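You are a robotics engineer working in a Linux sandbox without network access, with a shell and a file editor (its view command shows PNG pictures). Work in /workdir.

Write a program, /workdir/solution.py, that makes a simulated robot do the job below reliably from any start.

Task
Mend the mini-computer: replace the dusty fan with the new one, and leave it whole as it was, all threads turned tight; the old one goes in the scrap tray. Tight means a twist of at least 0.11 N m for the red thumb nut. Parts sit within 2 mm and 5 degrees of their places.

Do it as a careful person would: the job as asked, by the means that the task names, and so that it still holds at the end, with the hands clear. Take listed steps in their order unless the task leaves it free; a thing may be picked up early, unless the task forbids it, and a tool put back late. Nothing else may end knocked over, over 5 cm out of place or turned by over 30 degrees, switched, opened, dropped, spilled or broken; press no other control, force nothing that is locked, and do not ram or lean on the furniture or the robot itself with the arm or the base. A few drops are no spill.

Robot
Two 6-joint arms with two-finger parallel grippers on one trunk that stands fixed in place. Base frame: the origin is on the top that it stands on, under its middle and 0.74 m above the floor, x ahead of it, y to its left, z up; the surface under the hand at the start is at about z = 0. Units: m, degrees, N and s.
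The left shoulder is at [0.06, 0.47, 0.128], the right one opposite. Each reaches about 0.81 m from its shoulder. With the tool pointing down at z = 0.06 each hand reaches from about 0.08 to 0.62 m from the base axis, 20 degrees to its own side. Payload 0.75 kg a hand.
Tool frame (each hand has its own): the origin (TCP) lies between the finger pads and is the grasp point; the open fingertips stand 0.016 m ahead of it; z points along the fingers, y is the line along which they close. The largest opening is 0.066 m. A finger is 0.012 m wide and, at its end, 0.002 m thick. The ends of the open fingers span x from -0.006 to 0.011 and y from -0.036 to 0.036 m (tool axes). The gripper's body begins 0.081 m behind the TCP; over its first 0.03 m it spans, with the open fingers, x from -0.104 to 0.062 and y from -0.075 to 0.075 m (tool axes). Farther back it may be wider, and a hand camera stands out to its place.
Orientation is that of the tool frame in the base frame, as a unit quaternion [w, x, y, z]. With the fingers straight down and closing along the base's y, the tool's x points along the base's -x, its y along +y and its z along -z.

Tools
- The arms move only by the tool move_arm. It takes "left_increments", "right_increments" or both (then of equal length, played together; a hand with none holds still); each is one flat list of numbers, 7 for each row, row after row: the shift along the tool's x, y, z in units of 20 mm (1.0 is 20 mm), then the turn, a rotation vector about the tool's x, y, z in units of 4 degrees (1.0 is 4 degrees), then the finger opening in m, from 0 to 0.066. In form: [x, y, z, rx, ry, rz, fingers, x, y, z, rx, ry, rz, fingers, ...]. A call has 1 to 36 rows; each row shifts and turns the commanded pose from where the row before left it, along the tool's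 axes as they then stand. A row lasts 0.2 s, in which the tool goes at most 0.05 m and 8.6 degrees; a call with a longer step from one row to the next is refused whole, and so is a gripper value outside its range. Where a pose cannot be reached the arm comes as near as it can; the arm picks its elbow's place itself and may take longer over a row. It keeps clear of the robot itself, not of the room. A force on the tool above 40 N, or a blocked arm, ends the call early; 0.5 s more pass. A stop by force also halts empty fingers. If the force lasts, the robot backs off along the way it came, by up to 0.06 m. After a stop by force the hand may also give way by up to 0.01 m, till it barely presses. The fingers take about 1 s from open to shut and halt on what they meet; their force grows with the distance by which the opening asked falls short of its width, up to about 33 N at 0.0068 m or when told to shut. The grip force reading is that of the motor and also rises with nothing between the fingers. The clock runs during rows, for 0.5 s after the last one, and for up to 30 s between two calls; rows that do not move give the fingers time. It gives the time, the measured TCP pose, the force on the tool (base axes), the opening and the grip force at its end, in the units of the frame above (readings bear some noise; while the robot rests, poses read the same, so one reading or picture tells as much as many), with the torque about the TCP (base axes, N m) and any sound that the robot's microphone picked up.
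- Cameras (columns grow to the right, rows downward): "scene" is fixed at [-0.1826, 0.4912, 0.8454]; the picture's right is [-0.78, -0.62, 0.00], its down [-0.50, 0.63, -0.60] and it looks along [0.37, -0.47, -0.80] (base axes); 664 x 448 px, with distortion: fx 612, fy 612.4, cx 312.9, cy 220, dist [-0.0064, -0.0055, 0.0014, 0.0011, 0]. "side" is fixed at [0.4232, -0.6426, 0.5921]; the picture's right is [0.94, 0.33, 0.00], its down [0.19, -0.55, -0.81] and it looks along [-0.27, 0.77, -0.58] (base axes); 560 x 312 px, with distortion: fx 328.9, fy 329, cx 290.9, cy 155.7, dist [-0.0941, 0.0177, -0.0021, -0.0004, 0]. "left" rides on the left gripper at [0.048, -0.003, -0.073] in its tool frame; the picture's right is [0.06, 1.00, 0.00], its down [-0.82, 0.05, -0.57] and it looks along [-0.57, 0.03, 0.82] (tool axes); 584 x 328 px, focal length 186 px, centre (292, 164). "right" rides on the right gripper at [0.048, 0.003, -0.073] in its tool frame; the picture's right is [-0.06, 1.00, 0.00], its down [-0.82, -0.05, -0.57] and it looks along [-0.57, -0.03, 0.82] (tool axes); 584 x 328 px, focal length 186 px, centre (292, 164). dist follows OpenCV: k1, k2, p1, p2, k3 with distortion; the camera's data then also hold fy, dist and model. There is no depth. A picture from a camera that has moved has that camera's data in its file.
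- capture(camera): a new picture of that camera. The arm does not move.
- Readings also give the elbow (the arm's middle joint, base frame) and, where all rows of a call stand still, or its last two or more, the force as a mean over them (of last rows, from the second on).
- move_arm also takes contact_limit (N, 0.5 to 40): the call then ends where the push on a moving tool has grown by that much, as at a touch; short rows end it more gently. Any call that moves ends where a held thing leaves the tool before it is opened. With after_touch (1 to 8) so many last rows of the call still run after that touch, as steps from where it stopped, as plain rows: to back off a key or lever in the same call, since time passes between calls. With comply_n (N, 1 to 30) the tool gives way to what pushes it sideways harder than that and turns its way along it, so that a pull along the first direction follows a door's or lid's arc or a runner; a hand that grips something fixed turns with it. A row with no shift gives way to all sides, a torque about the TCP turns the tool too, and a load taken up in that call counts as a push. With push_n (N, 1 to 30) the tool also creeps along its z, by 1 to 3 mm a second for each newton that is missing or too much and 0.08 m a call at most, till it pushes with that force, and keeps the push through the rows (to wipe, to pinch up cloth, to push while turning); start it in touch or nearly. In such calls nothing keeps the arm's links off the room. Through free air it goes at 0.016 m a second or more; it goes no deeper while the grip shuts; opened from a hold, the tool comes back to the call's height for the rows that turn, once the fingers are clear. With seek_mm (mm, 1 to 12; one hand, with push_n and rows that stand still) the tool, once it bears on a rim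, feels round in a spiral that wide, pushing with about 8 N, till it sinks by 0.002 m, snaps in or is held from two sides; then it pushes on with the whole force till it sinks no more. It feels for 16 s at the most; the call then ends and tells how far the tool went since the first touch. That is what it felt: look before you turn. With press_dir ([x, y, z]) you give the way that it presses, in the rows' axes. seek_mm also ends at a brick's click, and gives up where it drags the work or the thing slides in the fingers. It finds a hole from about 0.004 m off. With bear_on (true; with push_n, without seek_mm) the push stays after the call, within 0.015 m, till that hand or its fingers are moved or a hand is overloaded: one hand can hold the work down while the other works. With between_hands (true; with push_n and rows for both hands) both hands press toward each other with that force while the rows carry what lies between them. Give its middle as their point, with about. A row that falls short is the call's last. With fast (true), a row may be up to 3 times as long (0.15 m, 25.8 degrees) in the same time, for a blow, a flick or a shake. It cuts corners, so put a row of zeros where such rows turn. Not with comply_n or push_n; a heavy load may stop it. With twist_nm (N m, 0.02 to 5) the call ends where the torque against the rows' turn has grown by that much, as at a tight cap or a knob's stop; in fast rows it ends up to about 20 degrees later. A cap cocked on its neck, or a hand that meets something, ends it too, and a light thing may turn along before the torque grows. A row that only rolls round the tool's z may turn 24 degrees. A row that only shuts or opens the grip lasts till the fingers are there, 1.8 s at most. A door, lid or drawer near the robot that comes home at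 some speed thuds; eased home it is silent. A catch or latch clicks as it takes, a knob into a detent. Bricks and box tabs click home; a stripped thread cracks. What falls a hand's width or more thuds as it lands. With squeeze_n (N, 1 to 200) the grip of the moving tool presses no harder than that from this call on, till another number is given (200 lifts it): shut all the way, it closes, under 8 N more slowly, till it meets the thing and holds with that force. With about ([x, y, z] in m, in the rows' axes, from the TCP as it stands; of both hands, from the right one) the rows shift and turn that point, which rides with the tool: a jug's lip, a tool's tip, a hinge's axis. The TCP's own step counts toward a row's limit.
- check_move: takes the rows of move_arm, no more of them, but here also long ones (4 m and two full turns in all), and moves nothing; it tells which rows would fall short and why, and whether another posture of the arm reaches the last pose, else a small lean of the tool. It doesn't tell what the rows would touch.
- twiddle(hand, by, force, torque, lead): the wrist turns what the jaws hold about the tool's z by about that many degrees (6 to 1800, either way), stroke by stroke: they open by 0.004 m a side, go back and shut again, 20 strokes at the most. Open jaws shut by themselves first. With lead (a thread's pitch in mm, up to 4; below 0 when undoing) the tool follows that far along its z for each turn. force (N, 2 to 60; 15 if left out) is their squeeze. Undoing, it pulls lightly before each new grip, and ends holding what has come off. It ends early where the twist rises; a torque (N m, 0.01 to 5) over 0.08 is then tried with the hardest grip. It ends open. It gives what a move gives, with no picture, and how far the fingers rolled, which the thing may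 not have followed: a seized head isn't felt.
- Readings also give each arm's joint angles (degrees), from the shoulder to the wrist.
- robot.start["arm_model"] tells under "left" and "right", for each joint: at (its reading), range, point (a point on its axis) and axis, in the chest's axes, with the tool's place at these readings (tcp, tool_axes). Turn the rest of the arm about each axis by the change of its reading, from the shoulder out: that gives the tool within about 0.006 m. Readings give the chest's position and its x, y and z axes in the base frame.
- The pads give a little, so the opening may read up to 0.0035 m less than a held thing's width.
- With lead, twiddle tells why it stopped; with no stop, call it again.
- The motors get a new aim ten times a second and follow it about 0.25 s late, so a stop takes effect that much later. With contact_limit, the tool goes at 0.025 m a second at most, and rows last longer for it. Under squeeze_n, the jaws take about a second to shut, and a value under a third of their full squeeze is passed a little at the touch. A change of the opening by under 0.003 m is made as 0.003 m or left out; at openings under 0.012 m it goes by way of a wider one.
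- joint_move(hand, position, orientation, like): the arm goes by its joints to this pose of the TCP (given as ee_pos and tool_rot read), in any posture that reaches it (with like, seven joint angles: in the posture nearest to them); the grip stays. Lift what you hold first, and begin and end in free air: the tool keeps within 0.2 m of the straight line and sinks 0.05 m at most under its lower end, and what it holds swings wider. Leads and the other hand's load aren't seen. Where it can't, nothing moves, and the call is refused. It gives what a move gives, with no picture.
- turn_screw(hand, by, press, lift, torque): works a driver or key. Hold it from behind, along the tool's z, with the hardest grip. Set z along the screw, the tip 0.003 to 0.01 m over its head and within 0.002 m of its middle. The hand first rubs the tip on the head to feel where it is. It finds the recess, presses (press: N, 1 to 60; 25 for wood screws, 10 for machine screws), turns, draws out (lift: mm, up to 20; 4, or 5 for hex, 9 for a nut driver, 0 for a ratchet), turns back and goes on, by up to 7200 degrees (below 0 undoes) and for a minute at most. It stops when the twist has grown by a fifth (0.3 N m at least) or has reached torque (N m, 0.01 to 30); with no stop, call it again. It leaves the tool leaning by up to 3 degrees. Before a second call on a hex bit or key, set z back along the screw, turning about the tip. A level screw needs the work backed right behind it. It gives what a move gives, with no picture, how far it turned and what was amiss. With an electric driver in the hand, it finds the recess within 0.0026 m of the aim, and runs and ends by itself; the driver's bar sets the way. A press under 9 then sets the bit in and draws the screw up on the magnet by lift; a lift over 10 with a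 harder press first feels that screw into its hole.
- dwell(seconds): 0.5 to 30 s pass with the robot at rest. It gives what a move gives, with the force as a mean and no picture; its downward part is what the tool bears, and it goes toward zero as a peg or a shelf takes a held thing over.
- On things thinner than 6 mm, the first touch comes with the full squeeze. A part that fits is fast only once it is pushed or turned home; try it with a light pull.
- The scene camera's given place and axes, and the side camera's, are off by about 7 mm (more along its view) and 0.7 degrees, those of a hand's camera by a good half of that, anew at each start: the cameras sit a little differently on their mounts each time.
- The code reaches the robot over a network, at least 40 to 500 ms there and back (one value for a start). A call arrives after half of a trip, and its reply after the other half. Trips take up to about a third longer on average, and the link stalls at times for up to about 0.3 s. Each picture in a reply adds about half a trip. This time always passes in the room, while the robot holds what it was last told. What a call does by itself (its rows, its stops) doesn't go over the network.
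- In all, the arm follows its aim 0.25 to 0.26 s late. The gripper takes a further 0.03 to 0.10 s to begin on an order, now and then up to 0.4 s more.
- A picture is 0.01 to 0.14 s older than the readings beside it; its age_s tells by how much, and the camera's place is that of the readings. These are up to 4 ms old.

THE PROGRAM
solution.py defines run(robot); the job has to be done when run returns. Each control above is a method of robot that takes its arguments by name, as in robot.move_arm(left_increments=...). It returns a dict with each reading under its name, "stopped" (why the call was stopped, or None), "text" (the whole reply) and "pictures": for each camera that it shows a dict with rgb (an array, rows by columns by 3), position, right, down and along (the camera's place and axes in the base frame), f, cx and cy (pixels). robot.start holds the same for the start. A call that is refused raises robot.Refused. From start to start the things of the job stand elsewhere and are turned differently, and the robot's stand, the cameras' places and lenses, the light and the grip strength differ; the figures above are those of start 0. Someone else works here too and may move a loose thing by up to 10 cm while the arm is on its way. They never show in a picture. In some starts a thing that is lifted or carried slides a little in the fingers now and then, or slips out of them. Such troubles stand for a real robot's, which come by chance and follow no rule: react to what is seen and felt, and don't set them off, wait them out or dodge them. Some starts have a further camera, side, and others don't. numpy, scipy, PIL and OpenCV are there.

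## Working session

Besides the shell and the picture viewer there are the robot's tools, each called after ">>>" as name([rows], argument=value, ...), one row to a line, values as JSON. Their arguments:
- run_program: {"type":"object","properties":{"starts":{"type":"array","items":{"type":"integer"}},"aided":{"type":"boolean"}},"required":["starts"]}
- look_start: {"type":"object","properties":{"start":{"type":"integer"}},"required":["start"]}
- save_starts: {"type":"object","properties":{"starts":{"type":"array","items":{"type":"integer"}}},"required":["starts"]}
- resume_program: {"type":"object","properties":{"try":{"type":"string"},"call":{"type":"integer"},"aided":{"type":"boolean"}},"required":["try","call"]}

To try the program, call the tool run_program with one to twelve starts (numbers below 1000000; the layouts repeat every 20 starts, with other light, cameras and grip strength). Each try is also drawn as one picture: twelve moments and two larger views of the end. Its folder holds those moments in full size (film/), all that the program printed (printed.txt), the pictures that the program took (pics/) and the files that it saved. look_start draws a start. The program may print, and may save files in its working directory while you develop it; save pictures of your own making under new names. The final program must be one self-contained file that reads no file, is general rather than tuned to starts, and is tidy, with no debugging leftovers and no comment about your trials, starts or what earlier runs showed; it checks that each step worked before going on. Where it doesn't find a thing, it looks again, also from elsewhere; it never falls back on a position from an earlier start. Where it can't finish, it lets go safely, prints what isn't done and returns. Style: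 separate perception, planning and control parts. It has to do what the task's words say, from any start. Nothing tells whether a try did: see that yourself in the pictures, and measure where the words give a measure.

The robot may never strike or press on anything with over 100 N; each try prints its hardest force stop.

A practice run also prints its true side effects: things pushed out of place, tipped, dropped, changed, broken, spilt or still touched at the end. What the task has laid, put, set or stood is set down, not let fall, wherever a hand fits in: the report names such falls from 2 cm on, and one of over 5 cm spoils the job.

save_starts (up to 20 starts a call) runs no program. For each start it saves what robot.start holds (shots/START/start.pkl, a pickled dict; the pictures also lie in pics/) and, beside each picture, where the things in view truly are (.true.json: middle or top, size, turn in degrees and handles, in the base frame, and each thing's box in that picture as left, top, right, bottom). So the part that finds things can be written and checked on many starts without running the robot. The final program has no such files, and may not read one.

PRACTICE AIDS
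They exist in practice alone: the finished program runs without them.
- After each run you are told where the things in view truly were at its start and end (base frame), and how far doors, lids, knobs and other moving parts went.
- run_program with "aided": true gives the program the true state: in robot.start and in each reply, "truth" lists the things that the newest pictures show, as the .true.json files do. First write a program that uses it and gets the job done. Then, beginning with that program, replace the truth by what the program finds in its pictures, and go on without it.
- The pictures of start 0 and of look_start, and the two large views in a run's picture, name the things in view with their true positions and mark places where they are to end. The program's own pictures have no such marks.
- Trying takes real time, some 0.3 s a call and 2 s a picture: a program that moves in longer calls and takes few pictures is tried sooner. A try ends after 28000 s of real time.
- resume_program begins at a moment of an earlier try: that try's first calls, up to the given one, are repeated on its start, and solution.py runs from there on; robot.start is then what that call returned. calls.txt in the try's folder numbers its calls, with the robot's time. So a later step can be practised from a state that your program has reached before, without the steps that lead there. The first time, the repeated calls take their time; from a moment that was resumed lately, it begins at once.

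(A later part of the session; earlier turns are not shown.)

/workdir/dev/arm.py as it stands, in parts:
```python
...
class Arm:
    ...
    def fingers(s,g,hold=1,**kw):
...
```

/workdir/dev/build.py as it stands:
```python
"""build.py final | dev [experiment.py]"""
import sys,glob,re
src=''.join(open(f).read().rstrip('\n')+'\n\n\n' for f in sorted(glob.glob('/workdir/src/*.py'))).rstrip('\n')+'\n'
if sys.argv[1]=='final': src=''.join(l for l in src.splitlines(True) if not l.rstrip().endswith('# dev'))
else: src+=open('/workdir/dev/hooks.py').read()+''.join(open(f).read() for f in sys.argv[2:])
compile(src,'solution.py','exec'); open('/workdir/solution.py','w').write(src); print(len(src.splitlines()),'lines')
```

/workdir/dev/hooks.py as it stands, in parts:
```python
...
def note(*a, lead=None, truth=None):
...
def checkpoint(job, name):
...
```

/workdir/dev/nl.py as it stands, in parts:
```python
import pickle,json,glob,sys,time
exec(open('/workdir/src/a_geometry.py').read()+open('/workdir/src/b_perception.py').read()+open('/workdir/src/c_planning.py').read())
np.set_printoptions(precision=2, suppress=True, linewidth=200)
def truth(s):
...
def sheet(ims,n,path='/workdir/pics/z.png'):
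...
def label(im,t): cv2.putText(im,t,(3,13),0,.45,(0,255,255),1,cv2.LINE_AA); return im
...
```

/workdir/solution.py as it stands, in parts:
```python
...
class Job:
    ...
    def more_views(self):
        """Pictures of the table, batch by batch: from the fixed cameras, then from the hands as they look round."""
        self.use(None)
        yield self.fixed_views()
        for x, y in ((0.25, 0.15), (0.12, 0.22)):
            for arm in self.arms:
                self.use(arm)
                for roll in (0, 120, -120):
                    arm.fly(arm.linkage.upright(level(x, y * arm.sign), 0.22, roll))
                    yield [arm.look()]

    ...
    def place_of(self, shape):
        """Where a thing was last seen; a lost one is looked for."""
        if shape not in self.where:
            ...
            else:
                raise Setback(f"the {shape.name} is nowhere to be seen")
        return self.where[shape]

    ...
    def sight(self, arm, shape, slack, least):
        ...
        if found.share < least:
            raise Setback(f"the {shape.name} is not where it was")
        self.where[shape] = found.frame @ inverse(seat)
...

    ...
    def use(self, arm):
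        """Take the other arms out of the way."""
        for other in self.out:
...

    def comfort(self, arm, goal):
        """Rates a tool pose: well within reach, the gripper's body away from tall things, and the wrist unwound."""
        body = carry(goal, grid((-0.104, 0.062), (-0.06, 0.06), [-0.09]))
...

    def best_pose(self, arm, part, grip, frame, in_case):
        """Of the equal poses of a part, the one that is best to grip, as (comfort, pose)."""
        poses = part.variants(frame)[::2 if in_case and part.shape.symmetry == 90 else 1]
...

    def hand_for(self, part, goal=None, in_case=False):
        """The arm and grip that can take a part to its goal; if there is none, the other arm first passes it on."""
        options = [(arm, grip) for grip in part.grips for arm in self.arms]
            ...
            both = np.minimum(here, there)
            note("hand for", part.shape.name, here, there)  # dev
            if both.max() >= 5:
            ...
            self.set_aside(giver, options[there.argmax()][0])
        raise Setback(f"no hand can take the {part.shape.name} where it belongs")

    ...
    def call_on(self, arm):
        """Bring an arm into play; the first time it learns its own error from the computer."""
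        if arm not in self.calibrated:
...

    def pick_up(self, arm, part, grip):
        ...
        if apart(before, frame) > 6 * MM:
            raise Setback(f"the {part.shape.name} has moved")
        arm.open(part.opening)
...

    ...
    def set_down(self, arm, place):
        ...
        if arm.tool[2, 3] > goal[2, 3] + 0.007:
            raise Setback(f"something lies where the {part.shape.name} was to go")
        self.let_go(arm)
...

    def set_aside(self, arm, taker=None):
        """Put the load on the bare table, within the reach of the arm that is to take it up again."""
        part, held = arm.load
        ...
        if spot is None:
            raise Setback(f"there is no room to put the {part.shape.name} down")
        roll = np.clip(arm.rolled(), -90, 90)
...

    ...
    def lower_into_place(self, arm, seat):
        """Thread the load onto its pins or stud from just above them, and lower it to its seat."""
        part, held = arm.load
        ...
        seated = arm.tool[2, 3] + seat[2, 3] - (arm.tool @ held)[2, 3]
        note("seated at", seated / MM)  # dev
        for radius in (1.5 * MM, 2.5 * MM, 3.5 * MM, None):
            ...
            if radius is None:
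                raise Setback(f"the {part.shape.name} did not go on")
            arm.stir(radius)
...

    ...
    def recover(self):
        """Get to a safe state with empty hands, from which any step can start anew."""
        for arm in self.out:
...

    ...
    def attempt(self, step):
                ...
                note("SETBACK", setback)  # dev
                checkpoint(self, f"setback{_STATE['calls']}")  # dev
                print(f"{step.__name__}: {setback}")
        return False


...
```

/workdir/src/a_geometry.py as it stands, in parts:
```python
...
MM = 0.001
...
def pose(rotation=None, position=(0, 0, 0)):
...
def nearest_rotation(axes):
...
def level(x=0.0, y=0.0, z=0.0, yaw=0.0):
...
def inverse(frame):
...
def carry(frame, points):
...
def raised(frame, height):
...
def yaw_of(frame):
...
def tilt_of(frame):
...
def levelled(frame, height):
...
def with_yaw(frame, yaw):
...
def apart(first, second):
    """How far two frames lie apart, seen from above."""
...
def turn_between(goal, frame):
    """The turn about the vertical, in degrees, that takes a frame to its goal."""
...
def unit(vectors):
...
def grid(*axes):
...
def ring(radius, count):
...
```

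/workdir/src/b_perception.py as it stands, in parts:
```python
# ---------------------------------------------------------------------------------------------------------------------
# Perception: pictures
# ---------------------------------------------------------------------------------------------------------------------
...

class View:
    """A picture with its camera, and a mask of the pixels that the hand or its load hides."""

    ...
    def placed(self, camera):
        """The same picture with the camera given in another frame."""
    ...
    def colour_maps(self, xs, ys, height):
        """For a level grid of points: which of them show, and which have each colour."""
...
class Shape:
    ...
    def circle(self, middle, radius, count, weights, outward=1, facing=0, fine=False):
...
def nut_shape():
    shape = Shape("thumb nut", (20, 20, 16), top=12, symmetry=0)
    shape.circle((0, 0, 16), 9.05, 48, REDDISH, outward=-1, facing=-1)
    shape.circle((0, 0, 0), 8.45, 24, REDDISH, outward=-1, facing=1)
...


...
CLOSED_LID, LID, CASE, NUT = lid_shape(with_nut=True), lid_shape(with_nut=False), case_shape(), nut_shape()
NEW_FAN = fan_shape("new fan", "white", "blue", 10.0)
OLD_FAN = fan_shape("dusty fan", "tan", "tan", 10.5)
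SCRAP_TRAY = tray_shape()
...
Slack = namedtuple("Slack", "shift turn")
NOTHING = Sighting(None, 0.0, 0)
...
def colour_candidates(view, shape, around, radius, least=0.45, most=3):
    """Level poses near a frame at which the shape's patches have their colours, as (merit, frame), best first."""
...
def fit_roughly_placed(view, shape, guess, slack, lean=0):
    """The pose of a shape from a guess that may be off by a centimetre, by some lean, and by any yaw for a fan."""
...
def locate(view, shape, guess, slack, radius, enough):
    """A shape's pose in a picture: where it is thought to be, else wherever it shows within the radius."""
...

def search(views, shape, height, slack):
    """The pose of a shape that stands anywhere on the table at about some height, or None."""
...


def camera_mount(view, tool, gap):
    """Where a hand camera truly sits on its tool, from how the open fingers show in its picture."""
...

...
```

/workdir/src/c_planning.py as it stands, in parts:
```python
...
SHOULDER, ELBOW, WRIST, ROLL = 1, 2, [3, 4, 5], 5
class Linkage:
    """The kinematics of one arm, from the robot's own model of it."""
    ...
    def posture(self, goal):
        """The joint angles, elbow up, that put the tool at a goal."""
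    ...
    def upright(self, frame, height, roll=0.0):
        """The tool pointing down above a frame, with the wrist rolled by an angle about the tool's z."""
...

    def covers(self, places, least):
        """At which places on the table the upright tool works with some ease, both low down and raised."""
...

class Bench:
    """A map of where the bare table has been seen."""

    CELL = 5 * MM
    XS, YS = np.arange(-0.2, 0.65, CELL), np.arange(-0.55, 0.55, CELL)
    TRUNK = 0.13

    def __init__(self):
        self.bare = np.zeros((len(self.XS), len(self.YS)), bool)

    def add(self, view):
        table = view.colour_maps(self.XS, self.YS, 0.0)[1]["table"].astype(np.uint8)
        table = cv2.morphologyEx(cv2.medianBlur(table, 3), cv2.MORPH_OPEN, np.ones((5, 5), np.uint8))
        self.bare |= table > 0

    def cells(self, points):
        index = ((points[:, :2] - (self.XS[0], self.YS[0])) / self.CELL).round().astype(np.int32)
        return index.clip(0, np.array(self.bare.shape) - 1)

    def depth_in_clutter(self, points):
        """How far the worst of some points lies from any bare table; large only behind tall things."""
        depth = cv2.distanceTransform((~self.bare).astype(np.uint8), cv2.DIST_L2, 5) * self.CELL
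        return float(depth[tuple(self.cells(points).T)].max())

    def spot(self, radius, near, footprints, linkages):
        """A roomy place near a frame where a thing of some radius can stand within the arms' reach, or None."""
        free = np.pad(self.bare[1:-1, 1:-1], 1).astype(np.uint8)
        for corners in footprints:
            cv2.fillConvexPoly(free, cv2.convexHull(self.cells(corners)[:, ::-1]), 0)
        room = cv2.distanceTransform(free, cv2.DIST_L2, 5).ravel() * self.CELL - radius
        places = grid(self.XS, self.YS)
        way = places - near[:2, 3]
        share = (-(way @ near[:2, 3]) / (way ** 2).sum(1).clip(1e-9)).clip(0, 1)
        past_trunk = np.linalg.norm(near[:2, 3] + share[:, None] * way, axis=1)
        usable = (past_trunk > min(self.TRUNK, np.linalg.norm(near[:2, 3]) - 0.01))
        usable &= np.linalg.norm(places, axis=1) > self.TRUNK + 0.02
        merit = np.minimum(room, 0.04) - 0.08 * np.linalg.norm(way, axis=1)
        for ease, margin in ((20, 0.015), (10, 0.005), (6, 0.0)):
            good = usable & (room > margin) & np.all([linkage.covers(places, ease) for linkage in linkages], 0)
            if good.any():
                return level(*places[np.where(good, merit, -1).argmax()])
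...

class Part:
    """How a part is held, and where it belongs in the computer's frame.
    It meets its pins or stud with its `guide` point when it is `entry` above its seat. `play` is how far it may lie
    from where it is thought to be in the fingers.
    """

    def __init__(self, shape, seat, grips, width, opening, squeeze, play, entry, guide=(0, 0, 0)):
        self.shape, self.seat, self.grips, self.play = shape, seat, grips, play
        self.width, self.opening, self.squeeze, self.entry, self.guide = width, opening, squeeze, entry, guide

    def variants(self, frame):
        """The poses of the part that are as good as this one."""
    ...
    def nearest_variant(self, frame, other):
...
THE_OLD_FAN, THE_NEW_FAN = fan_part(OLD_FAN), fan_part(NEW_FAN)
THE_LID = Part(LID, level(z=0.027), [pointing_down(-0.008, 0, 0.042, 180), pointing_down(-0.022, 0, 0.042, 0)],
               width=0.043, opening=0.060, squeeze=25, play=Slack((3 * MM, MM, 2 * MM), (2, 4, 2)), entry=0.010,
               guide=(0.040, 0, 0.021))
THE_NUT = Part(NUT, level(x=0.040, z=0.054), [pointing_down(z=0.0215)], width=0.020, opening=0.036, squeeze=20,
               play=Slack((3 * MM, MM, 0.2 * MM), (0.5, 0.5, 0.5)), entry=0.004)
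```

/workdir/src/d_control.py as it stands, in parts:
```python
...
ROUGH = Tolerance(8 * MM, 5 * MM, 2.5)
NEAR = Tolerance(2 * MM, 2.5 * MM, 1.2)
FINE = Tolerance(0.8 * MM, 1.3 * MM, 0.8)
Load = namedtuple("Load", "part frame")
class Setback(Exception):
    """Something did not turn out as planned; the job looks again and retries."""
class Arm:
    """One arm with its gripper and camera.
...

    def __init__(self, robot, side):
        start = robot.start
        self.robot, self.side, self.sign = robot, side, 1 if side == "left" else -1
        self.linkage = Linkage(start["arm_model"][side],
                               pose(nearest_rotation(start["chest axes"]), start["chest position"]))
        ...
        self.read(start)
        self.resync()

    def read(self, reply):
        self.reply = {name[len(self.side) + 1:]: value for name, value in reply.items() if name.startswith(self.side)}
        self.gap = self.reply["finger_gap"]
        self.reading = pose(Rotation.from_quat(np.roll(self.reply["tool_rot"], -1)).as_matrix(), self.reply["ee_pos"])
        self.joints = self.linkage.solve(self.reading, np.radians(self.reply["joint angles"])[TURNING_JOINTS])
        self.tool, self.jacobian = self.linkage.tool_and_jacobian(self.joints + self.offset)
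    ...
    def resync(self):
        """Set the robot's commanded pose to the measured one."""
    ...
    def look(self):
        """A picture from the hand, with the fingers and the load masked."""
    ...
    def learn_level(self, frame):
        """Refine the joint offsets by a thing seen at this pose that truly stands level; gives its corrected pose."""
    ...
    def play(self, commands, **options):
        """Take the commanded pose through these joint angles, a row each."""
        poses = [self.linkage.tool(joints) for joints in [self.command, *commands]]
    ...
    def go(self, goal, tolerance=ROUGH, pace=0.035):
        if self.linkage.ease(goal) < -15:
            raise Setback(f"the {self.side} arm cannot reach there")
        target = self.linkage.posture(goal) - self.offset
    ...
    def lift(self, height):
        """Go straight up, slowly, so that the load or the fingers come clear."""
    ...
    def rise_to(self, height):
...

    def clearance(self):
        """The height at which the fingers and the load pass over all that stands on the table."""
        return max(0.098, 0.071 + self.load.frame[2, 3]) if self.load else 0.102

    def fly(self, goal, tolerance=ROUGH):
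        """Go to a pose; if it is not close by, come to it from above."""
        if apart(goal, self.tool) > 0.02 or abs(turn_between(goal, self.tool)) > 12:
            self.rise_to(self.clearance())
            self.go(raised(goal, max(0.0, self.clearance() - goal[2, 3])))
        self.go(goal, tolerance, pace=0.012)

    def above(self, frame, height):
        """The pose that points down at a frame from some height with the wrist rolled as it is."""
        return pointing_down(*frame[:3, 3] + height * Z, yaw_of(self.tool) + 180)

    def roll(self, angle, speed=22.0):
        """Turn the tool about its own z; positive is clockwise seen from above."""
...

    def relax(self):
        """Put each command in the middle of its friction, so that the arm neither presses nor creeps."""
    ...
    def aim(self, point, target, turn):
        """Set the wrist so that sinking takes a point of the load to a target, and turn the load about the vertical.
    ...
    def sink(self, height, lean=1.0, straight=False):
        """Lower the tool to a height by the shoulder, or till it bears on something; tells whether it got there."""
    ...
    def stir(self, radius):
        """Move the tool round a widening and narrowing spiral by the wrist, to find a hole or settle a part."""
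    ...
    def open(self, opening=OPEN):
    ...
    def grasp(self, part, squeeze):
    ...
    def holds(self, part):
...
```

```bash
cd /workdir && python3 - <<'E'
p='src/c_planning.py'; s=open(p).read()
old=s[s.index('class Bench:'):s.index('class Part:')]
s=s.replace(old,'''class Bench:
    """A map of where the bare table has been seen. What hides a wide piece of it is taken to be tall."""

    CELL, TRUNK, WIDE, BERTH = 5 * MM, 0.05, 0.085, 0.10
    XS, YS = np.arange(-0.2, 0.65, CELL), np.arange(-0.55, 0.55, CELL)
    PLACES = grid(XS, YS)

    def __init__(self):
        self.bare = np.zeros((len(self.XS), len(self.YS)), bool)
        self.from_tall = np.zeros(self.bare.shape)

    def distance_to(self, mask):
        return cv2.distanceTransform((~mask).astype(np.uint8), cv2.DIST_L2, 5) * self.CELL

    def add(self, view):
        table = view.colour_maps(self.XS, self.YS, 0.0)[1]["table"].astype(np.uint8)
        self.bare |= cv2.morphologyEx(cv2.medianBlur(table, 3), cv2.MORPH_OPEN, np.ones((5, 5), np.uint8)) > 0
        self.from_tall = np.minimum(self.distance_to(self.distance_to(self.bare) > self.WIDE) - self.WIDE,
                                    np.hypot(self.XS[:, None], self.YS) - self.TRUNK)

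    def cells(self, points):
        index = ((points[..., :2] - self.PLACES[0]) / self.CELL).round().astype(np.int32)
        return index.clip(0, np.array(self.bare.shape) - 1)

    def elbow_room(self, points):
        """How far each point lies from the nearest tall thing; below zero it is inside one."""
        return self.from_tall[tuple(np.moveaxis(self.cells(points), -1, 0))]

    def detour(self, start, goal, linkage):
        """The places to pass between two frames so as to keep away from tall things: none, or one."""
        ends, places = np.array([start[:2, 3], goal[:2, 3]]), self.PLACES[::7]
        shares, needed = np.linspace(0, 1, 25)[:, None, None], min(self.BERTH, *self.elbow_room(ends)) - 0.015
        if self.elbow_room(ends[0] + shares * (ends[1] - ends[0])).min() > needed:
            return []
        room = np.min([self.elbow_room(end + shares * (places - end)) for end in ends], (0, 1))
        length = sum(np.linalg.norm(places - end, axis=1) for end in ends)
        good = (room > needed) & linkage.covers(places, 6)
        return [level(*places[good][length[good].argmin()])] if good.any() else []

    def spot(self, radius, near, footprints, linkages):
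        """A roomy place near a frame where a thing of some radius can stand within the arms' reach, or None."""
        free = np.pad(self.bare[1:-1, 1:-1], 1).astype(np.uint8)
        for corners in footprints:
            cv2.fillConvexPoly(free, cv2.convexHull(self.cells(corners)[:, ::-1]), 0)
        room = self.distance_to(free == 0).ravel() - radius
        merit = np.minimum(room, 0.04) - 0.08 * np.linalg.norm(self.PLACES - near[:2, 3], axis=1)
        for ease, margin in ((18, 0.015), (12, 0.01), (8, 0.0)):
            good = (room > margin) & (self.from_tall.ravel() > self.BERTH - 0.015 + margin)
            good &= np.all([linkage.covers(self.PLACES, ease) for linkage in linkages], 0)
            if good.any():
                return level(*self.PLACES[np.where(good, merit, -1).argmax()])
        return None


''')
s=s.replace('''    def covers(self, places, least):''','''    def within_reach(self, goal, least):
        """The goal, drawn toward the middle of the arm's range as far as it takes to reach it with some ease."""
        away = (goal[:3, 3] - self.pivots[0]) * (1, 1, 0)
        drawn = (pose(None, share * (0.35 * unit(away) - away)) @ goal for share in np.linspace(0, 1, 41))
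        return next((frame for frame in drawn if self.ease(frame) >= least), goal)

    def covers(self, places, least):''')
s=s.replace("width=0.020, opening=0.036, squeeze=20,","width=0.020, opening=0.036, squeeze=30,")
open(p,'w').write(s)

p='src/b_perception.py'; s=open(p).read()
s=s.replace("shape.circle((0, 0, 16), 9.05, 48","shape.circle((0, 0, 16), 8.92, 48")
old=s[s.index('def search('):s.index('def camera_mount(')]
s=s.replace(old,'''def search(views, shape, height, slack, possible):
    """The pose of a shape that stands at about some height, at any place that a test deems possible, or None."""
    best, frame = 0.42, None
    for view in views:
        for merit, guess in colour_candidates(view, shape, level(x=0.22, z=height), 0.5, most=5):
            found = fit_roughly_placed(view, shape, guess, slack) if merit > best and possible(guess) else NOTHING
            if merit * found.share > best:
                best, frame = merit * found.share, found.frame
    return frame


''')
open(p,'w').write(s)

p='src/d_control.py'; s=open(p).read()
s=s.replace('''    def __init__(self, robot, side):
        start = robot.start
        self.robot, self.side, self.sign = robot, side, 1 if side == "left" else -1
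''','''    def __init__(self, robot, side, bench):
        start = robot.start
        self.robot, self.side, self.bench, self.sign = robot, side, bench, 1 if side == "left" else -1
''')
s=s.replace('''        """Take the commanded pose through these joint angles, a row each."""''','''        """Take the commanded pose through these joint angles, a row each; gives False if a twist limit ended it."""''')
s=s.replace('''                self.resync()
                raise Setback(f"the {self.side} arm stopped short: {reply['stopped'] or 'out of reach'}")
        self.command = commands[-1]
''','''                self.resync()
                if "twist_nm" in options and "torque" in str(reply["stopped"]):
                    return False
                raise Setback(f"the {self.side} arm stopped short: {reply['stopped'] or 'out of reach'}")
        self.command = commands[-1]
        return True
''')
s=s.replace('''        if self.linkage.ease(goal) < -15:
''','''        if tolerance is ROUGH:
            goal = self.linkage.within_reach(goal, 0)
        if self.linkage.ease(goal) < -12:
''')
old=s[s.index('    def clearance(self):'):s.index('    def above(self')]
s=s.replace(old,'''    def clearance(self):
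        """The height at which the fingers and the load pass over all the low things on the table."""
        return 0.083 + (self.load.part.shape.corners(self.load.frame)[:, 2].max() if self.load else 0.019)

    def fly(self, goal, tolerance=ROUGH):
        """Go to a pose; if it is not close by, keep away from tall things and come to it from above."""
        if apart(goal, self.tool) > 0.02 or abs(turn_between(goal, self.tool)) > 12:
            self.rise_to(self.clearance())
            height = max(goal[2, 3], self.clearance())
            for place in self.bench.detour(self.tool, goal, self.linkage):
                note("detour", place)  # dev
                self.go(self.linkage.upright(place, height, self.rolled()))
            self.go(raised(goal, height - goal[2, 3]))
        self.go(goal, tolerance, pace=0.012)

''')
old=s[s.index('    def roll(self'):s.index('    def relax(self')]
s=s.replace(old,'''    def roll(self, angle, **options):
        """Turn the tool about its own z, clockwise seen from above; tells whether it went all the way."""
        count = max(1, math.ceil(abs(angle) / 22))
        turn = np.eye(6)[ROLL] * self.linkage.roll_sense * math.radians(angle)
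        return self.play([self.command + turn * (row + 1) / count for row in range(count)], **options)

    def rolled(self):
        return self.linkage.roll_sense * math.degrees(self.joints[ROLL])

    def wring(self):
        """Roll on in small steps; gives the twist, in N m, that the wrist has to exert after each."""
        twists = []
        for _ in range(8):
            self.roll(6)
            twists.append(-self.reading[:3, 2] @ self.reply["moment"])
            note("wring", twists[-1], math.degrees((self.command - self.joints)[ROLL]), self.gap / MM)  # dev
        return twists

''')
open(p,'w').write(s)
E
cat > src/e_job.py <<'E'
# ---------------------------------------------------------------------------------------------------------------------
# The job
# ---------------------------------------------------------------------------------------------------------------------

LOOSE, LEANING = Slack(15 * MM, (5, 5, 10)), Slack((15 * MM, 15 * MM, 10 * MM), (12, 12, 15))
STANDING, ON_TABLE = Slack((20 * MM, 20 * MM, MM), (1, 1, 20)), Slack((10 * MM, 10 * MM, 0.2 * MM), (0.2, 0.2, 10))
ON_STUD = Slack((0.1 * MM, 0.1 * MM, 4 * MM), 0.3)
STROKE = 320
NUT_HOME, NUT_NEARLY_OFF = 0.0509, 0.0524
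PROOF_TWIST = 0.15


class Scene:
    """What is known of the things on the table, and the means to learn more."""

    def __init__(self, robot):
        self.robot = robot
        self.bench = Bench()
        self.arms = [Arm(robot, side, self.bench) for side in ("left", "right")]
        self.out = list(self.arms)
        self.where, self.lost = {}, {CASE, NEW_FAN, SCRAP_TRAY}
        self.fitted = {THE_NUT, THE_LID, THE_OLD_FAN}
        self.close_up = None

    def use(self, arm):
        """Take the other arms out of the way."""
        for other in self.out:
            if other is not arm:
                other.fly(other.linkage.upright(level(0.25, 0.4 * other.sign), 0.22))
        self.out = [arm] if arm else []

    def look_of(self, shape):
        """The shape that a thing shows now, and its pose in the thing's frame; the computer's depends on its state."""
        if shape is CASE and THE_LID in self.fitted:
            return CLOSED_LID if THE_NUT in self.fitted else LID, THE_LID.seat
        return shape, np.eye(4)

    def overviews(self):
        """Pictures of the table, batch by batch: from the fixed cameras, then from the hands as they look round."""
        self.use(None)
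        yield [View(self.robot.capture(camera=name)["pictures"][name]) for name in fixed_cameras(self.robot)]
        for x, y in ((0.25, 0.15), (0.12, 0.22)):
            for arm in self.arms:
                self.use(arm)
                for roll in (0, 120, -120):
                    arm.fly(arm.linkage.upright(level(x, y * arm.sign), 0.22, roll))
                    yield [arm.look()]

    def search_in(self, views, shape):
        seen, seat = self.look_of(shape)
        leans = shape in (NEW_FAN, OLD_FAN)
        frame = search(views, seen, 0.006 if leans else seat[2, 3], LEANING if leans else STANDING,
                       possible=lambda guess: self.bench.elbow_room(guess[:3, 3]) > -0.03)
        note("spot", shape.name, frame)  # dev
        if frame is not None:
            self.where[shape] = frame if leans else levelled(frame, 0)
            self.lost.discard(shape)

    def place_of(self, shape):
        """Where a thing was last seen; a lost one is looked for."""
        batches = self.overviews()
        while shape in self.lost:
            views = next(batches, None)
            if views is None:
                raise Setback(f"the {shape.name} is nowhere to be seen")
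            self.search_in(views, shape)
        return self.where[shape]

    def pose_of(self, part):
        return self.place_of(CASE) @ part.seat if part in self.fitted else self.place_of(part.shape)

    def sight(self, arm, shape, slack, least):
        """A thing's pose in a new picture from a hand, which is kept as a close-up in the thing's own frame."""
        seen, seat = self.look_of(shape)
        view = arm.look()
        found = locate(view, seen, self.where[shape] @ seat, slack, radius=0.13, enough=least + 0.15)
        note("see", seen.name, round(found.share, 2), found.count, found.frame, truth=view)  # dev
        if found.share < least:
            self.lost.add(shape)
            raise Setback(f"the {shape.name} is not where it was")
        self.where[shape] = found.frame @ inverse(seat)
        self.close_up = view.placed(inverse(self.where[shape]) @ view.camera)
        return self.where[shape]

    def see_computer(self, arm):
        self.where[CASE] = levelled(arm.learn_level(self.sight(arm, CASE, LOOSE, least=0.65)), 0)
        return self.where[CASE]

    def see(self, arm, part):
        if part in self.fitted:
            return self.see_computer(arm) @ part.seat
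        return self.sight(arm, part.shape, ON_TABLE if part is THE_NUT else LEANING, least=0.6)

    def see_nut_on_stud(self, arm):
        """The nut's pose on its stud, and its height in the computer."""
        case = self.see_computer(arm)
        found = locate(self.close_up, NUT, raised(THE_NUT.seat, -2 * MM), ON_STUD, radius=0, enough=0.6)
        note("nut", round(found.share, 2), found.frame)  # dev
        if found.share < 0.4:
            self.fitted.discard(THE_NUT)
            self.where[NUT] = case @ THE_NUT.seat
            raise Setback("the thumb nut is not on its stud")
        return case @ found.frame, found.frame[2, 3]


class Handler(Scene):
    """Picks parts up, sets them down and fits them into the computer."""

    def __init__(self, robot):
        super().__init__(robot)
        self.calibrated = []

    # Choosing hands, grips and spots

    def comfort(self, arm, goal):
        """Rates a tool pose: well within reach, the gripper's body away from tall things, and the wrist unwound."""
        body = carry(goal, grid((-0.104, 0.062), (-0.06, 0.06), [-0.09]))
        crowding = max(0.0, 0.01 - self.bench.elbow_room(body).min())
        roll = abs(math.degrees(arm.linkage.posture(goal)[ROLL]))
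        ease = min(arm.linkage.ease(goal), arm.linkage.ease(raised(goal, 0.06)))
        return ease if ease < 5 else max(5.0, min(ease, 35) - 400 * crowding - 0.03 * roll)

    def best_pose(self, arm, part, grip, frame, in_case):
        """Of the equal poses of a part, the one that is best to grip, as (comfort, pose)."""
        poses = part.variants(frame)[::2 if in_case and part.shape.symmetry == 90 else 1]
        return max(((self.comfort(arm, place @ grip), place) for place in poses), key=lambda entry: entry[0])

    def hand_for(self, part, goal=None, in_case=False):
        """The arm and grip that can take a part to its goal; if there is none, the other arm first passes it on."""
        options = [(arm, grip) for grip in part.grips for arm in self.arms]
        for _ in range(2):
            frame = self.pose_of(part)
            here = np.array([self.best_pose(arm, part, grip, frame, part in self.fitted)[0] for arm, grip in options])
            there = here if goal is None else np.array([self.best_pose(arm, part, grip, goal, in_case)[0]
                                                        for arm, grip in options])
            both = np.minimum(here, there)
            note("hand for", part.shape.name, here, there)  # dev
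            if both.max() >= 5:
                liking = [6 * (arm in self.out) + 15 * (grip is part.grips[0]) for arm, grip in options]
                return options[np.where(both >= 5, both + liking, 0).argmax()]
            (giver, grip), (taker, _) = options[here.argmax()], options[there.argmax()]
            if giver is taker:
                return options[both.argmax()]
            self.pick_up(giver, part, grip)
            self.set_aside(giver, taker)
        raise Setback(f"no hand can take the {part.shape.name} where it belongs")

    def spot_for(self, shape, near, arms):
        """A free place for a thing; the places where the lid could go are kept free while it is still on."""
        footprints = [other.corners(frame) for other, frame in self.where.items() if other is not shape]
        radius, linkages = max(np.linalg.norm(shape.size[:2]) / 2, 0.04), [arm.linkage for arm in arms]
        spot = self.bench.spot(radius, near, footprints, linkages)
        if shape is LID or THE_LID not in self.fitted:
            return spot
        kept = [self.spot_for(LID, self.where[CASE], [arm]) for arm in self.arms]
        footprints += [carry(place, ring(0.1, 16)) for place in kept if place is not None]
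        beside = self.bench.spot(radius, near, footprints, linkages)
        return spot if beside is None else beside

    # Picking up and setting down

    def call_on(self, arm):
        """Bring an arm into play; the first time it learns its own error from the computer."""
        if arm not in self.calibrated:
            case = self.place_of(CASE)
            self.use(arm)
            self.calibrated.append(arm)
            arm.fly(arm.linkage.within_reach(arm.linkage.upright(case, 0.15), 10))
            self.see_computer(arm)
        self.use(arm)

    def pick_up(self, arm, part, grip):
        self.pose_of(part)
        self.call_on(arm)
        arm.open()
        arm.fly(raised(self.best_pose(arm, part, grip, self.pose_of(part), part in self.fitted)[1] @ grip, 0.10))
        frame = self.best_pose(arm, part, grip, self.see(arm, part), part in self.fitted)[1]
        for standoff in (0.05, 0.025):
            arm.fly(frame @ grip @ level(z=-standoff), NEAR)
            before, frame = frame, part.nearest_variant(self.see(arm, part), frame)
        if apart(before, frame) > 6 * MM:
            raise Setback(f"the {part.shape.name} has moved")
        arm.open(part.opening)
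        arm.go(frame @ grip, FINE, pace=0.006)
        arm.grasp(part, part.squeeze)
        self.take(arm, part, inverse(arm.tool) @ frame)

    def take(self, arm, part, held):
        self.where[part.shape] = arm.tool @ held
        self.fitted.discard(part)
        arm.load = Load(part, held)
        arm.lift(0.02)
        arm.rise_to(arm.clearance())
        arm.look()

    def fetch(self, part, goal=None):
        arm, grip = self.hand_for(part, goal)
        self.pick_up(arm, part, grip)
        return arm

    def let_go(self, arm):
        part, held = arm.load
        arm.relax()
        self.where[part.shape] = arm.tool @ held
        arm.open(min(Arm.OPEN, part.width + 0.014))
        arm.lift(0.03)

    def set_down(self, arm, place):
        """Lower the load till the table or a tray bears it, let go, and look whether it stands there."""
        part = arm.load.part
        arm.fly(raised(place @ inverse(arm.load.frame), 0.045))
        arm.look()
        goal = place @ inverse(arm.load.frame)
        arm.go(raised(goal, 0.010), NEAR, pace=0.008)
        arm.sink(goal[2, 3] - part.overrun, lean=0.8)
        if arm.tool[2, 3] > goal[2, 3] + 0.007:
            self.bench.bare[tuple(self.bench.cells(carry(place, ring(0.02, 8))).T)] = False
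            raise Setback(f"something lies where the {part.shape.name} was to go")
        self.let_go(arm)
        self.where[part.shape] = levelled(self.where[part.shape], place[2, 3])
        return self.see(arm, part)

    def set_aside(self, arm, taker=None):
        """Put the load on the bare table, within the reach of the arm that is to take it up again."""
        part, held = arm.load
        spot = self.spot_for(part.shape, arm.tool, {arm, taker or arm})
        note("spot for", part.shape.name, spot)  # dev
        if spot is None:
            raise Setback(f"there is no room to put the {part.shape.name} down")
        tools = [arm.linkage.upright(spot, held[2, 3], roll) for roll in range(-120, 121, 20)]
        tool = max(tools, key=lambda tool: self.comfort(arm, tool) - 0.05 * abs(turn_between(tool, arm.tool)))
        self.set_down(arm, with_yaw(spot, yaw_of(tool @ held)))

    # Fitting

    def bring(self, part):
        """Fetch a part and hold it just above its pins or stud; gives the arm and the seat in the computer's frame."""
        if apart(self.pose_of(part), self.place_of(CASE)) < 0.06 + part.shape.size[0] / 2:
            self.set_aside(self.fetch(part))
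        arm, grip = self.hand_for(part, self.place_of(CASE) @ part.seat, in_case=True)
        self.call_on(arm)
        case = self.place_of(CASE)
        seat = self.best_pose(arm, part, grip, case @ part.seat, in_case=True)[1]
        if part is THE_NUT:
            seat = arm.linkage.upright(seat, grip[2, 3], -STROKE / 2) @ inverse(grip)
        seat = inverse(case) @ seat
        for height, tolerance in ((0.06, ROUGH), (0.025, NEAR), (0.015, NEAR)):
            arm.fly(raised(self.where[CASE] @ seat @ grip, height), tolerance)
            self.see_computer(arm)
        self.pick_up(arm, part, grip)
        for height, tolerance in ((0.035, ROUGH), (0.02, NEAR), (0.005, NEAR)):
            arm.fly(raised(self.where[CASE] @ seat @ inverse(arm.load.frame), part.entry + height), tolerance)
            self.check_below(arm, height)
        return arm, seat

    def check_below(self, arm, height):
        """Look at the computer past the load; the lid hides it, and goes by the look that was taken beforehand."""
        before = self.where[CASE]
        if arm.load.part is THE_LID:
            arm.look()
        elif apart(self.see_computer(arm), before) > 3 * MM + height / 2:
            raise Setback("the computer has moved")

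    def lower_into_place(self, arm, seat):
        """Thread the load onto its pins or stud from just above them, and lower it to its seat."""
        part, held = arm.load
        load, seat = arm.tool @ held, self.where[CASE] @ seat
        turn = turn_between(seat, load) if part.shape.symmetry else 0.0
        arm.aim(carry(load, part.guide), carry(raised(seat, part.entry), part.guide), turn)
        seated = arm.tool[2, 3] + seat[2, 3] - (arm.tool @ held)[2, 3]
        note("seated at", seated / MM)  # dev
        for radius in (1.5 * MM, 2.5 * MM, 3.5 * MM, None):
            if arm.sink(seated + max(part.entry - 4 * MM, 1.5 * MM)):
                break
            if radius is None:
                raise Setback(f"the {part.shape.name} did not go on")
            arm.stir(radius)
        for radius in (MM, 2 * MM, None):
            arm.sink(seated - part.overrun / 3, straight=True)
            if arm.tool[2, 3] < seated + 1.5 * MM or radius is None:
                break
            arm.stir(radius)
        note("placed", inverse(self.where[CASE]) @ arm.tool @ held)  # dev

    def check_seat(self, part, found):
        """Count a part as fitted if this pose, in the computer's frame, is its seat."""
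        error = inverse(part.nearest_variant(part.seat, found)) @ found
        note("sits", part.shape.name, error)  # dev
        if np.linalg.norm(error[:2, 3]) > 3 * MM or error[2, 3] > 1.6 * MM or max(tilt_of(error), abs(yaw_of(error))) > 3:
            raise Setback(f"the {part.shape.name} does not sit properly")
        self.fitted.add(part)

    # The thumb nut

    def reach_nut(self, roll):
        """Bring the better placed hand above the nut on its stud, with the wrist rolled to an angle."""
        nut = self.pose_of(THE_NUT)
        arm = max(self.arms, key=lambda arm: self.comfort(arm, arm.linkage.upright(nut, 0.02)) + 10 * (arm in self.out))
        self.call_on(arm)
        if apart(arm.tool, self.pose_of(THE_NUT)) > 3 * MM:
            arm.fly(arm.linkage.upright(self.pose_of(THE_NUT), 0.07))
            arm.roll(roll - arm.rolled())
            for height in (0.06, 0.042):
                arm.fly(arm.above(self.see(arm, THE_NUT), height), NEAR)
        return arm

    def grip_nut(self, arm, roll, squeeze, height=None):
        """Take hold of the nut, with the wrist rolled to an angle and on the stud's axis; gives the nut's height."""
        arm.open(THE_NUT.opening)
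        arm.roll(roll - arm.rolled())
        seen = self.see_nut_on_stud(arm)[1]
        nut = self.where[CASE] @ level(x=THE_NUT.seat[0, 3], z=height or seen)
        if apart(nut, arm.tool) > 6 * MM:
            raise Setback("the computer has moved")
        arm.go(arm.above(nut, THE_NUT.grips[0][2, 3]), FINE, pace=0.012)
        arm.grasp(THE_NUT, squeeze)
        return seen

    def unscrew(self):
        """Turn the nut till it is seen near the end of its thread, go on well past that end, and lift it off."""
        arm, height = self.reach_nut(STROKE / 2), 0.0
        for _ in range(10):
            height = self.grip_nut(arm, STROKE / 2, squeeze=30 if height < NUT_HOME - 0.7 * MM else 15)
            arm.roll(-STROKE)
            if height > NUT_NEARLY_OFF:
                break
        else:
            raise Setback("the thumb nut does not come undone")
        for squeeze in (15, THE_NUT.squeeze):
            self.grip_nut(arm, STROKE / 2, squeeze, THE_NUT.seat[2, 3])
            arm.roll(-STROKE)
        gripped, case = arm.tool, self.where[CASE]
        arm.lift(0.008)
        if self.sight(arm, CASE, LOOSE, least=0.5)[2, 3] > 3 * MM:
            arm.go(gripped, NEAR, pace=0.004)
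            raise Setback("the thumb nut is still on its thread")
        self.where[CASE] = case
        self.take(arm, THE_NUT, inverse(gripped) @ case @ THE_NUT.seat)
        return arm

    def recover(self):
        """Get to a safe state with empty hands, from which any step can start anew."""
        for arm in self.out:
            if arm.load and arm.holds(arm.load.part):
                arm.lift(0.02)
                self.place_of(CASE)
                self.use(arm)
                self.set_aside(arm)
            elif arm.load:
                self.where[arm.load.part.shape] = levelled(arm.tool @ arm.load.frame, 0.012)
            arm.relax()
            arm.open()
            arm.rise_to(0.13)


class Job(Handler):
    """The steps of the repair. Each one checks its own result and can be started anew after a setback."""

    def survey(self):
        first = [View(self.robot.start["pictures"][name]) for name in fixed_cameras(self.robot)]
        for views in self.overviews():
            for view in first + views:
                self.bench.add(view)
            for shape in list(self.lost):
                self.search_in(first + views, shape)
            first = []
            if not self.lost and all(self.spot_for(LID, self.where[CASE], [arm]) is not None for arm in self.arms):
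                return
        if self.lost:
            raise Setback("not found: " + ", ".join(shape.name for shape in self.lost))

    def lay_new_fan_ready(self):
        self.hand_for(THE_NEW_FAN, self.place_of(CASE) @ THE_NEW_FAN.seat, in_case=True)

    def take_nut_off(self):
        self.set_aside(self.unscrew() if THE_NUT in self.fitted else self.fetch(THE_NUT))

    def take_lid_off(self):
        self.set_aside(self.fetch(THE_LID))

    def scrap_old_fan(self):
        part = THE_OLD_FAN
        arm = self.fetch(part, self.place_of(SCRAP_TRAY))
        for height in (0.12, 0.085):
            place = self.best_pose(arm, part, part.grips[0], self.where[SCRAP_TRAY] @ level(z=height, yaw=90), True)[1]
            arm.fly(place @ part.grips[0])
            self.where[SCRAP_TRAY] = levelled(self.sight(arm, SCRAP_TRAY, STANDING, least=0.6), 0)
        fan = self.set_down(arm, part.nearest_variant(raised(self.where[SCRAP_TRAY], 0.003), place))
        note("in tray", inverse(self.where[SCRAP_TRAY]) @ fan)  # dev
        if apart(fan, self.where[SCRAP_TRAY]) > 0.025 or tilt_of(fan) > 10:
            raise Setback("the dusty fan does not lie in the scrap tray")

    def fit_new_fan(self):
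        arm, seat = self.bring(THE_NEW_FAN)
        self.lower_into_place(arm, seat)
        self.let_go(arm)
        self.see_computer(arm)
        found = locate(self.close_up, NEW_FAN, seat, LOOSE, radius=0, enough=0.7)
        if found.share < 0.5:
            raise Setback("the new fan is not on its pins")
        self.check_seat(THE_NEW_FAN, found.frame)

    def put_lid_on(self):
        arm, seat = self.bring(THE_LID)
        self.lower_into_place(arm, seat)
        self.let_go(arm)
        self.check_seat(THE_LID, inverse(self.where[CASE]) @ self.see(arm, THE_LID))

    def put_nut_on(self):
        arm, seat = self.bring(THE_NUT)
        self.lower_into_place(arm, seat)
        arm.relax()
        arm.roll(STROKE)
        arm.open(THE_NUT.opening)
        del self.where[NUT]
        self.fitted.add(THE_NUT)
        self.see_nut_on_stud(arm)

    def tighten_nut(self):
        """Run the nut down till the twist rises, then wring it, a little harder each time, till it proves tight."""
        if THE_NUT not in self.fitted:
            self.put_nut_on()
        arm = self.reach_nut(-STROKE / 2)
        arm.roll(-STROKE / 2 - arm.rolled())
        idle, squeeze, resists = np.median(arm.wring()), 22, False
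        for _ in range(20):
            home = self.grip_nut(arm, -STROKE / 2, squeeze) < NUT_HOME
            if home and resists:
                twist = sorted(arm.wring())[-2] - idle
                note("twist", twist, "idle", idle)  # dev
                if twist > PROOF_TWIST:
                    return
                squeeze, resists = squeeze + 6, twist > 0.06
            else:
                resists = not arm.roll(STROKE, twist_nm=0.08)
                note("stroke to", arm.rolled(), arm.gap / MM)  # dev
        raise Setback("the thumb nut does not get tight")

    def withdraw(self):
        self.recover()
        self.use(None)

    def steps(self):
        return [self.survey, self.lay_new_fan_ready, self.take_nut_off, self.take_lid_off, self.scrap_old_fan,
                self.fit_new_fan, self.put_lid_on, self.put_nut_on, self.tighten_nut, self.withdraw]

    def attempt(self, step):
        for count in range(5):
            try:
                if count:
                    self.recover()
                step()
                return True
            except (Setback, self.robot.Refused) as setback:
                note("SETBACK", setback)  # dev
                checkpoint(self, f"setback{_STATE['calls']}")  # dev
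                print(f"{step.__name__}: {setback}")
        return False


def run(robot):
    job = Job(robot)
    for step in job.steps():
        checkpoint(job, step.__name__)  # dev
        if not job.attempt(step):
            return
E
python3 - <<'E'
p='/workdir/src/c_planning.py'; s=open(p).read()
s=s.replace('''    from where it is thought to be in the fingers.
    """

    def __init__(self, shape, seat, grips, width, opening, squeeze, play, entry, guide=(0, 0, 0)):
        self.shape, self.seat, self.grips, self.play = shape, seat, grips, play
''','''    from where it is thought to be in the fingers. In setting it down the hand may go `overrun` lower than expected.
    """

    def __init__(self, shape, seat, grips, width, opening, squeeze, play, entry, guide=(0, 0, 0), overrun=0.012):
        self.shape, self.seat, self.grips, self.play, self.overrun = shape, seat, grips, play, overrun
''').replace("(0.5, 0.5, 0.5)), entry=0.004)","(0.5, 0.5, 0.5)), entry=0.004, overrun=0.003)")
open(p,'w').write(s)
p='/workdir/src/b_perception.py'; s=open(p).read()
s=s.replace('''class View:''','''def fixed_cameras(robot):
    return [name for name in ("scene", "side") if name in robot.start["pictures"]]


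class View:''',1)
open(p,'w').write(s)
E
cat > dev/t29.py <<'E'
exec(open('/workdir/dev/nl.py').read())
ims=[]; SC=2.2; noside=len(sys.argv)>1
def P(p): return (int((0.55-p[1])/Bench.CELL*SC*.68),int((0.65-p[0])/Bench.CELL*SC*.68))
for s in range(20):
    st=start(s); T=truth(s); b=Bench(); chest=pose(nearest_rotation(st["chest axes"]), st["chest position"]); Ls=[Linkage(st['arm_model'][k],chest) for k in ('left','right')]
    for n in ('scene','side')[:1 if noside else 2]: b.add(View(st['pictures'][n]))
    im=np.where(b.bare[::-1,::-1,None],np.uint8([200,170,140]),np.uint8([110,110,110])); im[b.from_tall[::-1,::-1]<0]=30; im=cv2.resize(im,None,fx=SC*.68,fy=SC*.68,interpolation=0)
    F={}
    for n,c in (('mini-computer',(255,255,255)),('scrap tray',(0,0,255)),('mini-computer leaflet',(0,255,255)),('new fan',(255,0,0))):
        if n in T:
            t=T[n]; F[n]=level(*t['centre'][:2],0,t['yaw']); cv2.polylines(im,[np.array([P(p) for p in carry(F[n],np.array([[1,1,0],[1,-1,0],[-1,-1,0],[-1,1,0]])*t['size']/2)])],True,c,1)
    fp=[CASE.corners(F['mini-computer']),SCRAP_TRAY.corners(F['scrap tray']),NEW_FAN.corners(F['new fan'])]; c=F['mini-computer']
    K=[b.spot(.087,c,fp,[L]) for L in Ls]
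    for k in K:
        if k is not None: cv2.circle(im,P(k[:2,3]),int(.087/Bench.CELL*SC*.68),(0,120,0),2); fp.append(carry(k,ring(.1,16)))
    for LL,col in (([Ls[0]],(0,0,255)),([Ls[1]],(0,128,255)),(Ls,(255,0,255))):
        k=b.spot(.04,c,fp,LL)
        if k is not None: cv2.circle(im,P(k[:2,3]),4,col,-1)
    ims.append(label(im,'%d'%s))
sheet(ims,5)
E
python3 dev/build.py dev && time python3 dev/t29.py
```

```text
1521 lines
real	0m37.824s
user	0m37.769s
sys	0m0.132s
```

View /workdir/pics/z.png

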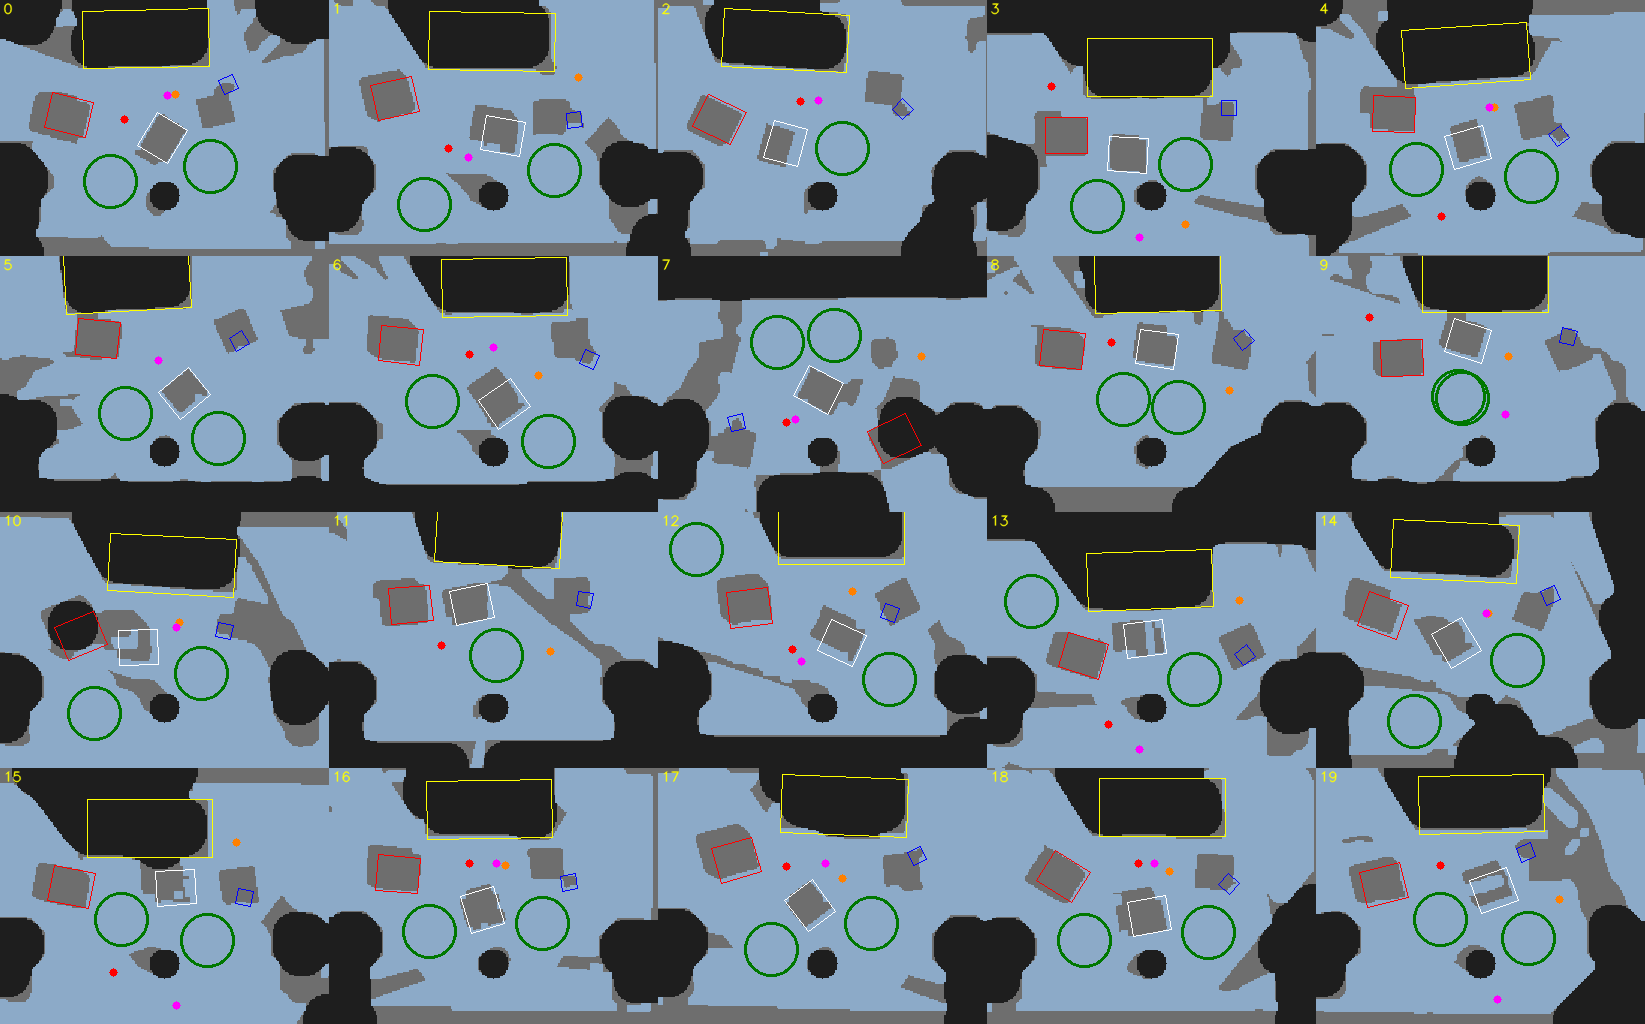

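```bash
cd /workdir && python3 - <<'E'
p='/workdir/src/e_job.py'; s=open(p).read()
s=s.replace("self.bench.elbow_room(guess[:3, 3]) > -0.03)","self.bench.elbow_room(guess[:3, 3]) > -0.7 * shape.size[0])")
s=s.replace('''the places where the lid could go are kept free while it is still on."""''','''the place where the lid will go is kept free while it is still on."""''')
s=s.replace('''        kept = [self.spot_for(LID, self.where[CASE], [arm]) for arm in self.arms]
        footprints += [carry(place, ring(0.1, 16)) for place in kept if place is not None]
        beside = self.bench.spot(radius, near, footprints, linkages)
        return spot if beside is None else beside
''','''        kept = self.spot_for(LID, self.where[CASE], self.hand_for(THE_LID)[:1])
        beside = None if kept is None else self.bench.spot(radius, near, footprints + [carry(kept, ring(0.1, 16))], linkages)
        return spot if beside is None else beside
''')
s=s.replace('''            if not self.lost and all(self.spot_for(LID, self.where[CASE], [arm]) is not None for arm in self.arms):''','''            if not self.lost and self.spot_for(LID, self.where[CASE], self.hand_for(THE_LID)[:1]) is not None:''')
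open(p,'w').write(s)
E
cat > dev/sm.py <<'E'
"""summary of runs: sm.py 023"""
import sys,glob,re
for d in sorted(glob.glob('/workdir/runs/%s_*'%sys.argv[1]),key=lambda d:int(d.split('start')[1])):
    L=open(d+'/out.txt').read().splitlines(); print('##',d.split('/')[-1],L[-1][:60]); step=''
    for l in L:
        if '===' in l and 'setback' not in l: step=l.split()[-1]
        if re.search('SETBACK|Error|Traceback|sits|twist|detour|stir|in tray|refused',l): print('  ',step[:12],l[:130])
E
python3 dev/build.py dev
```

```text
1520 lines
```

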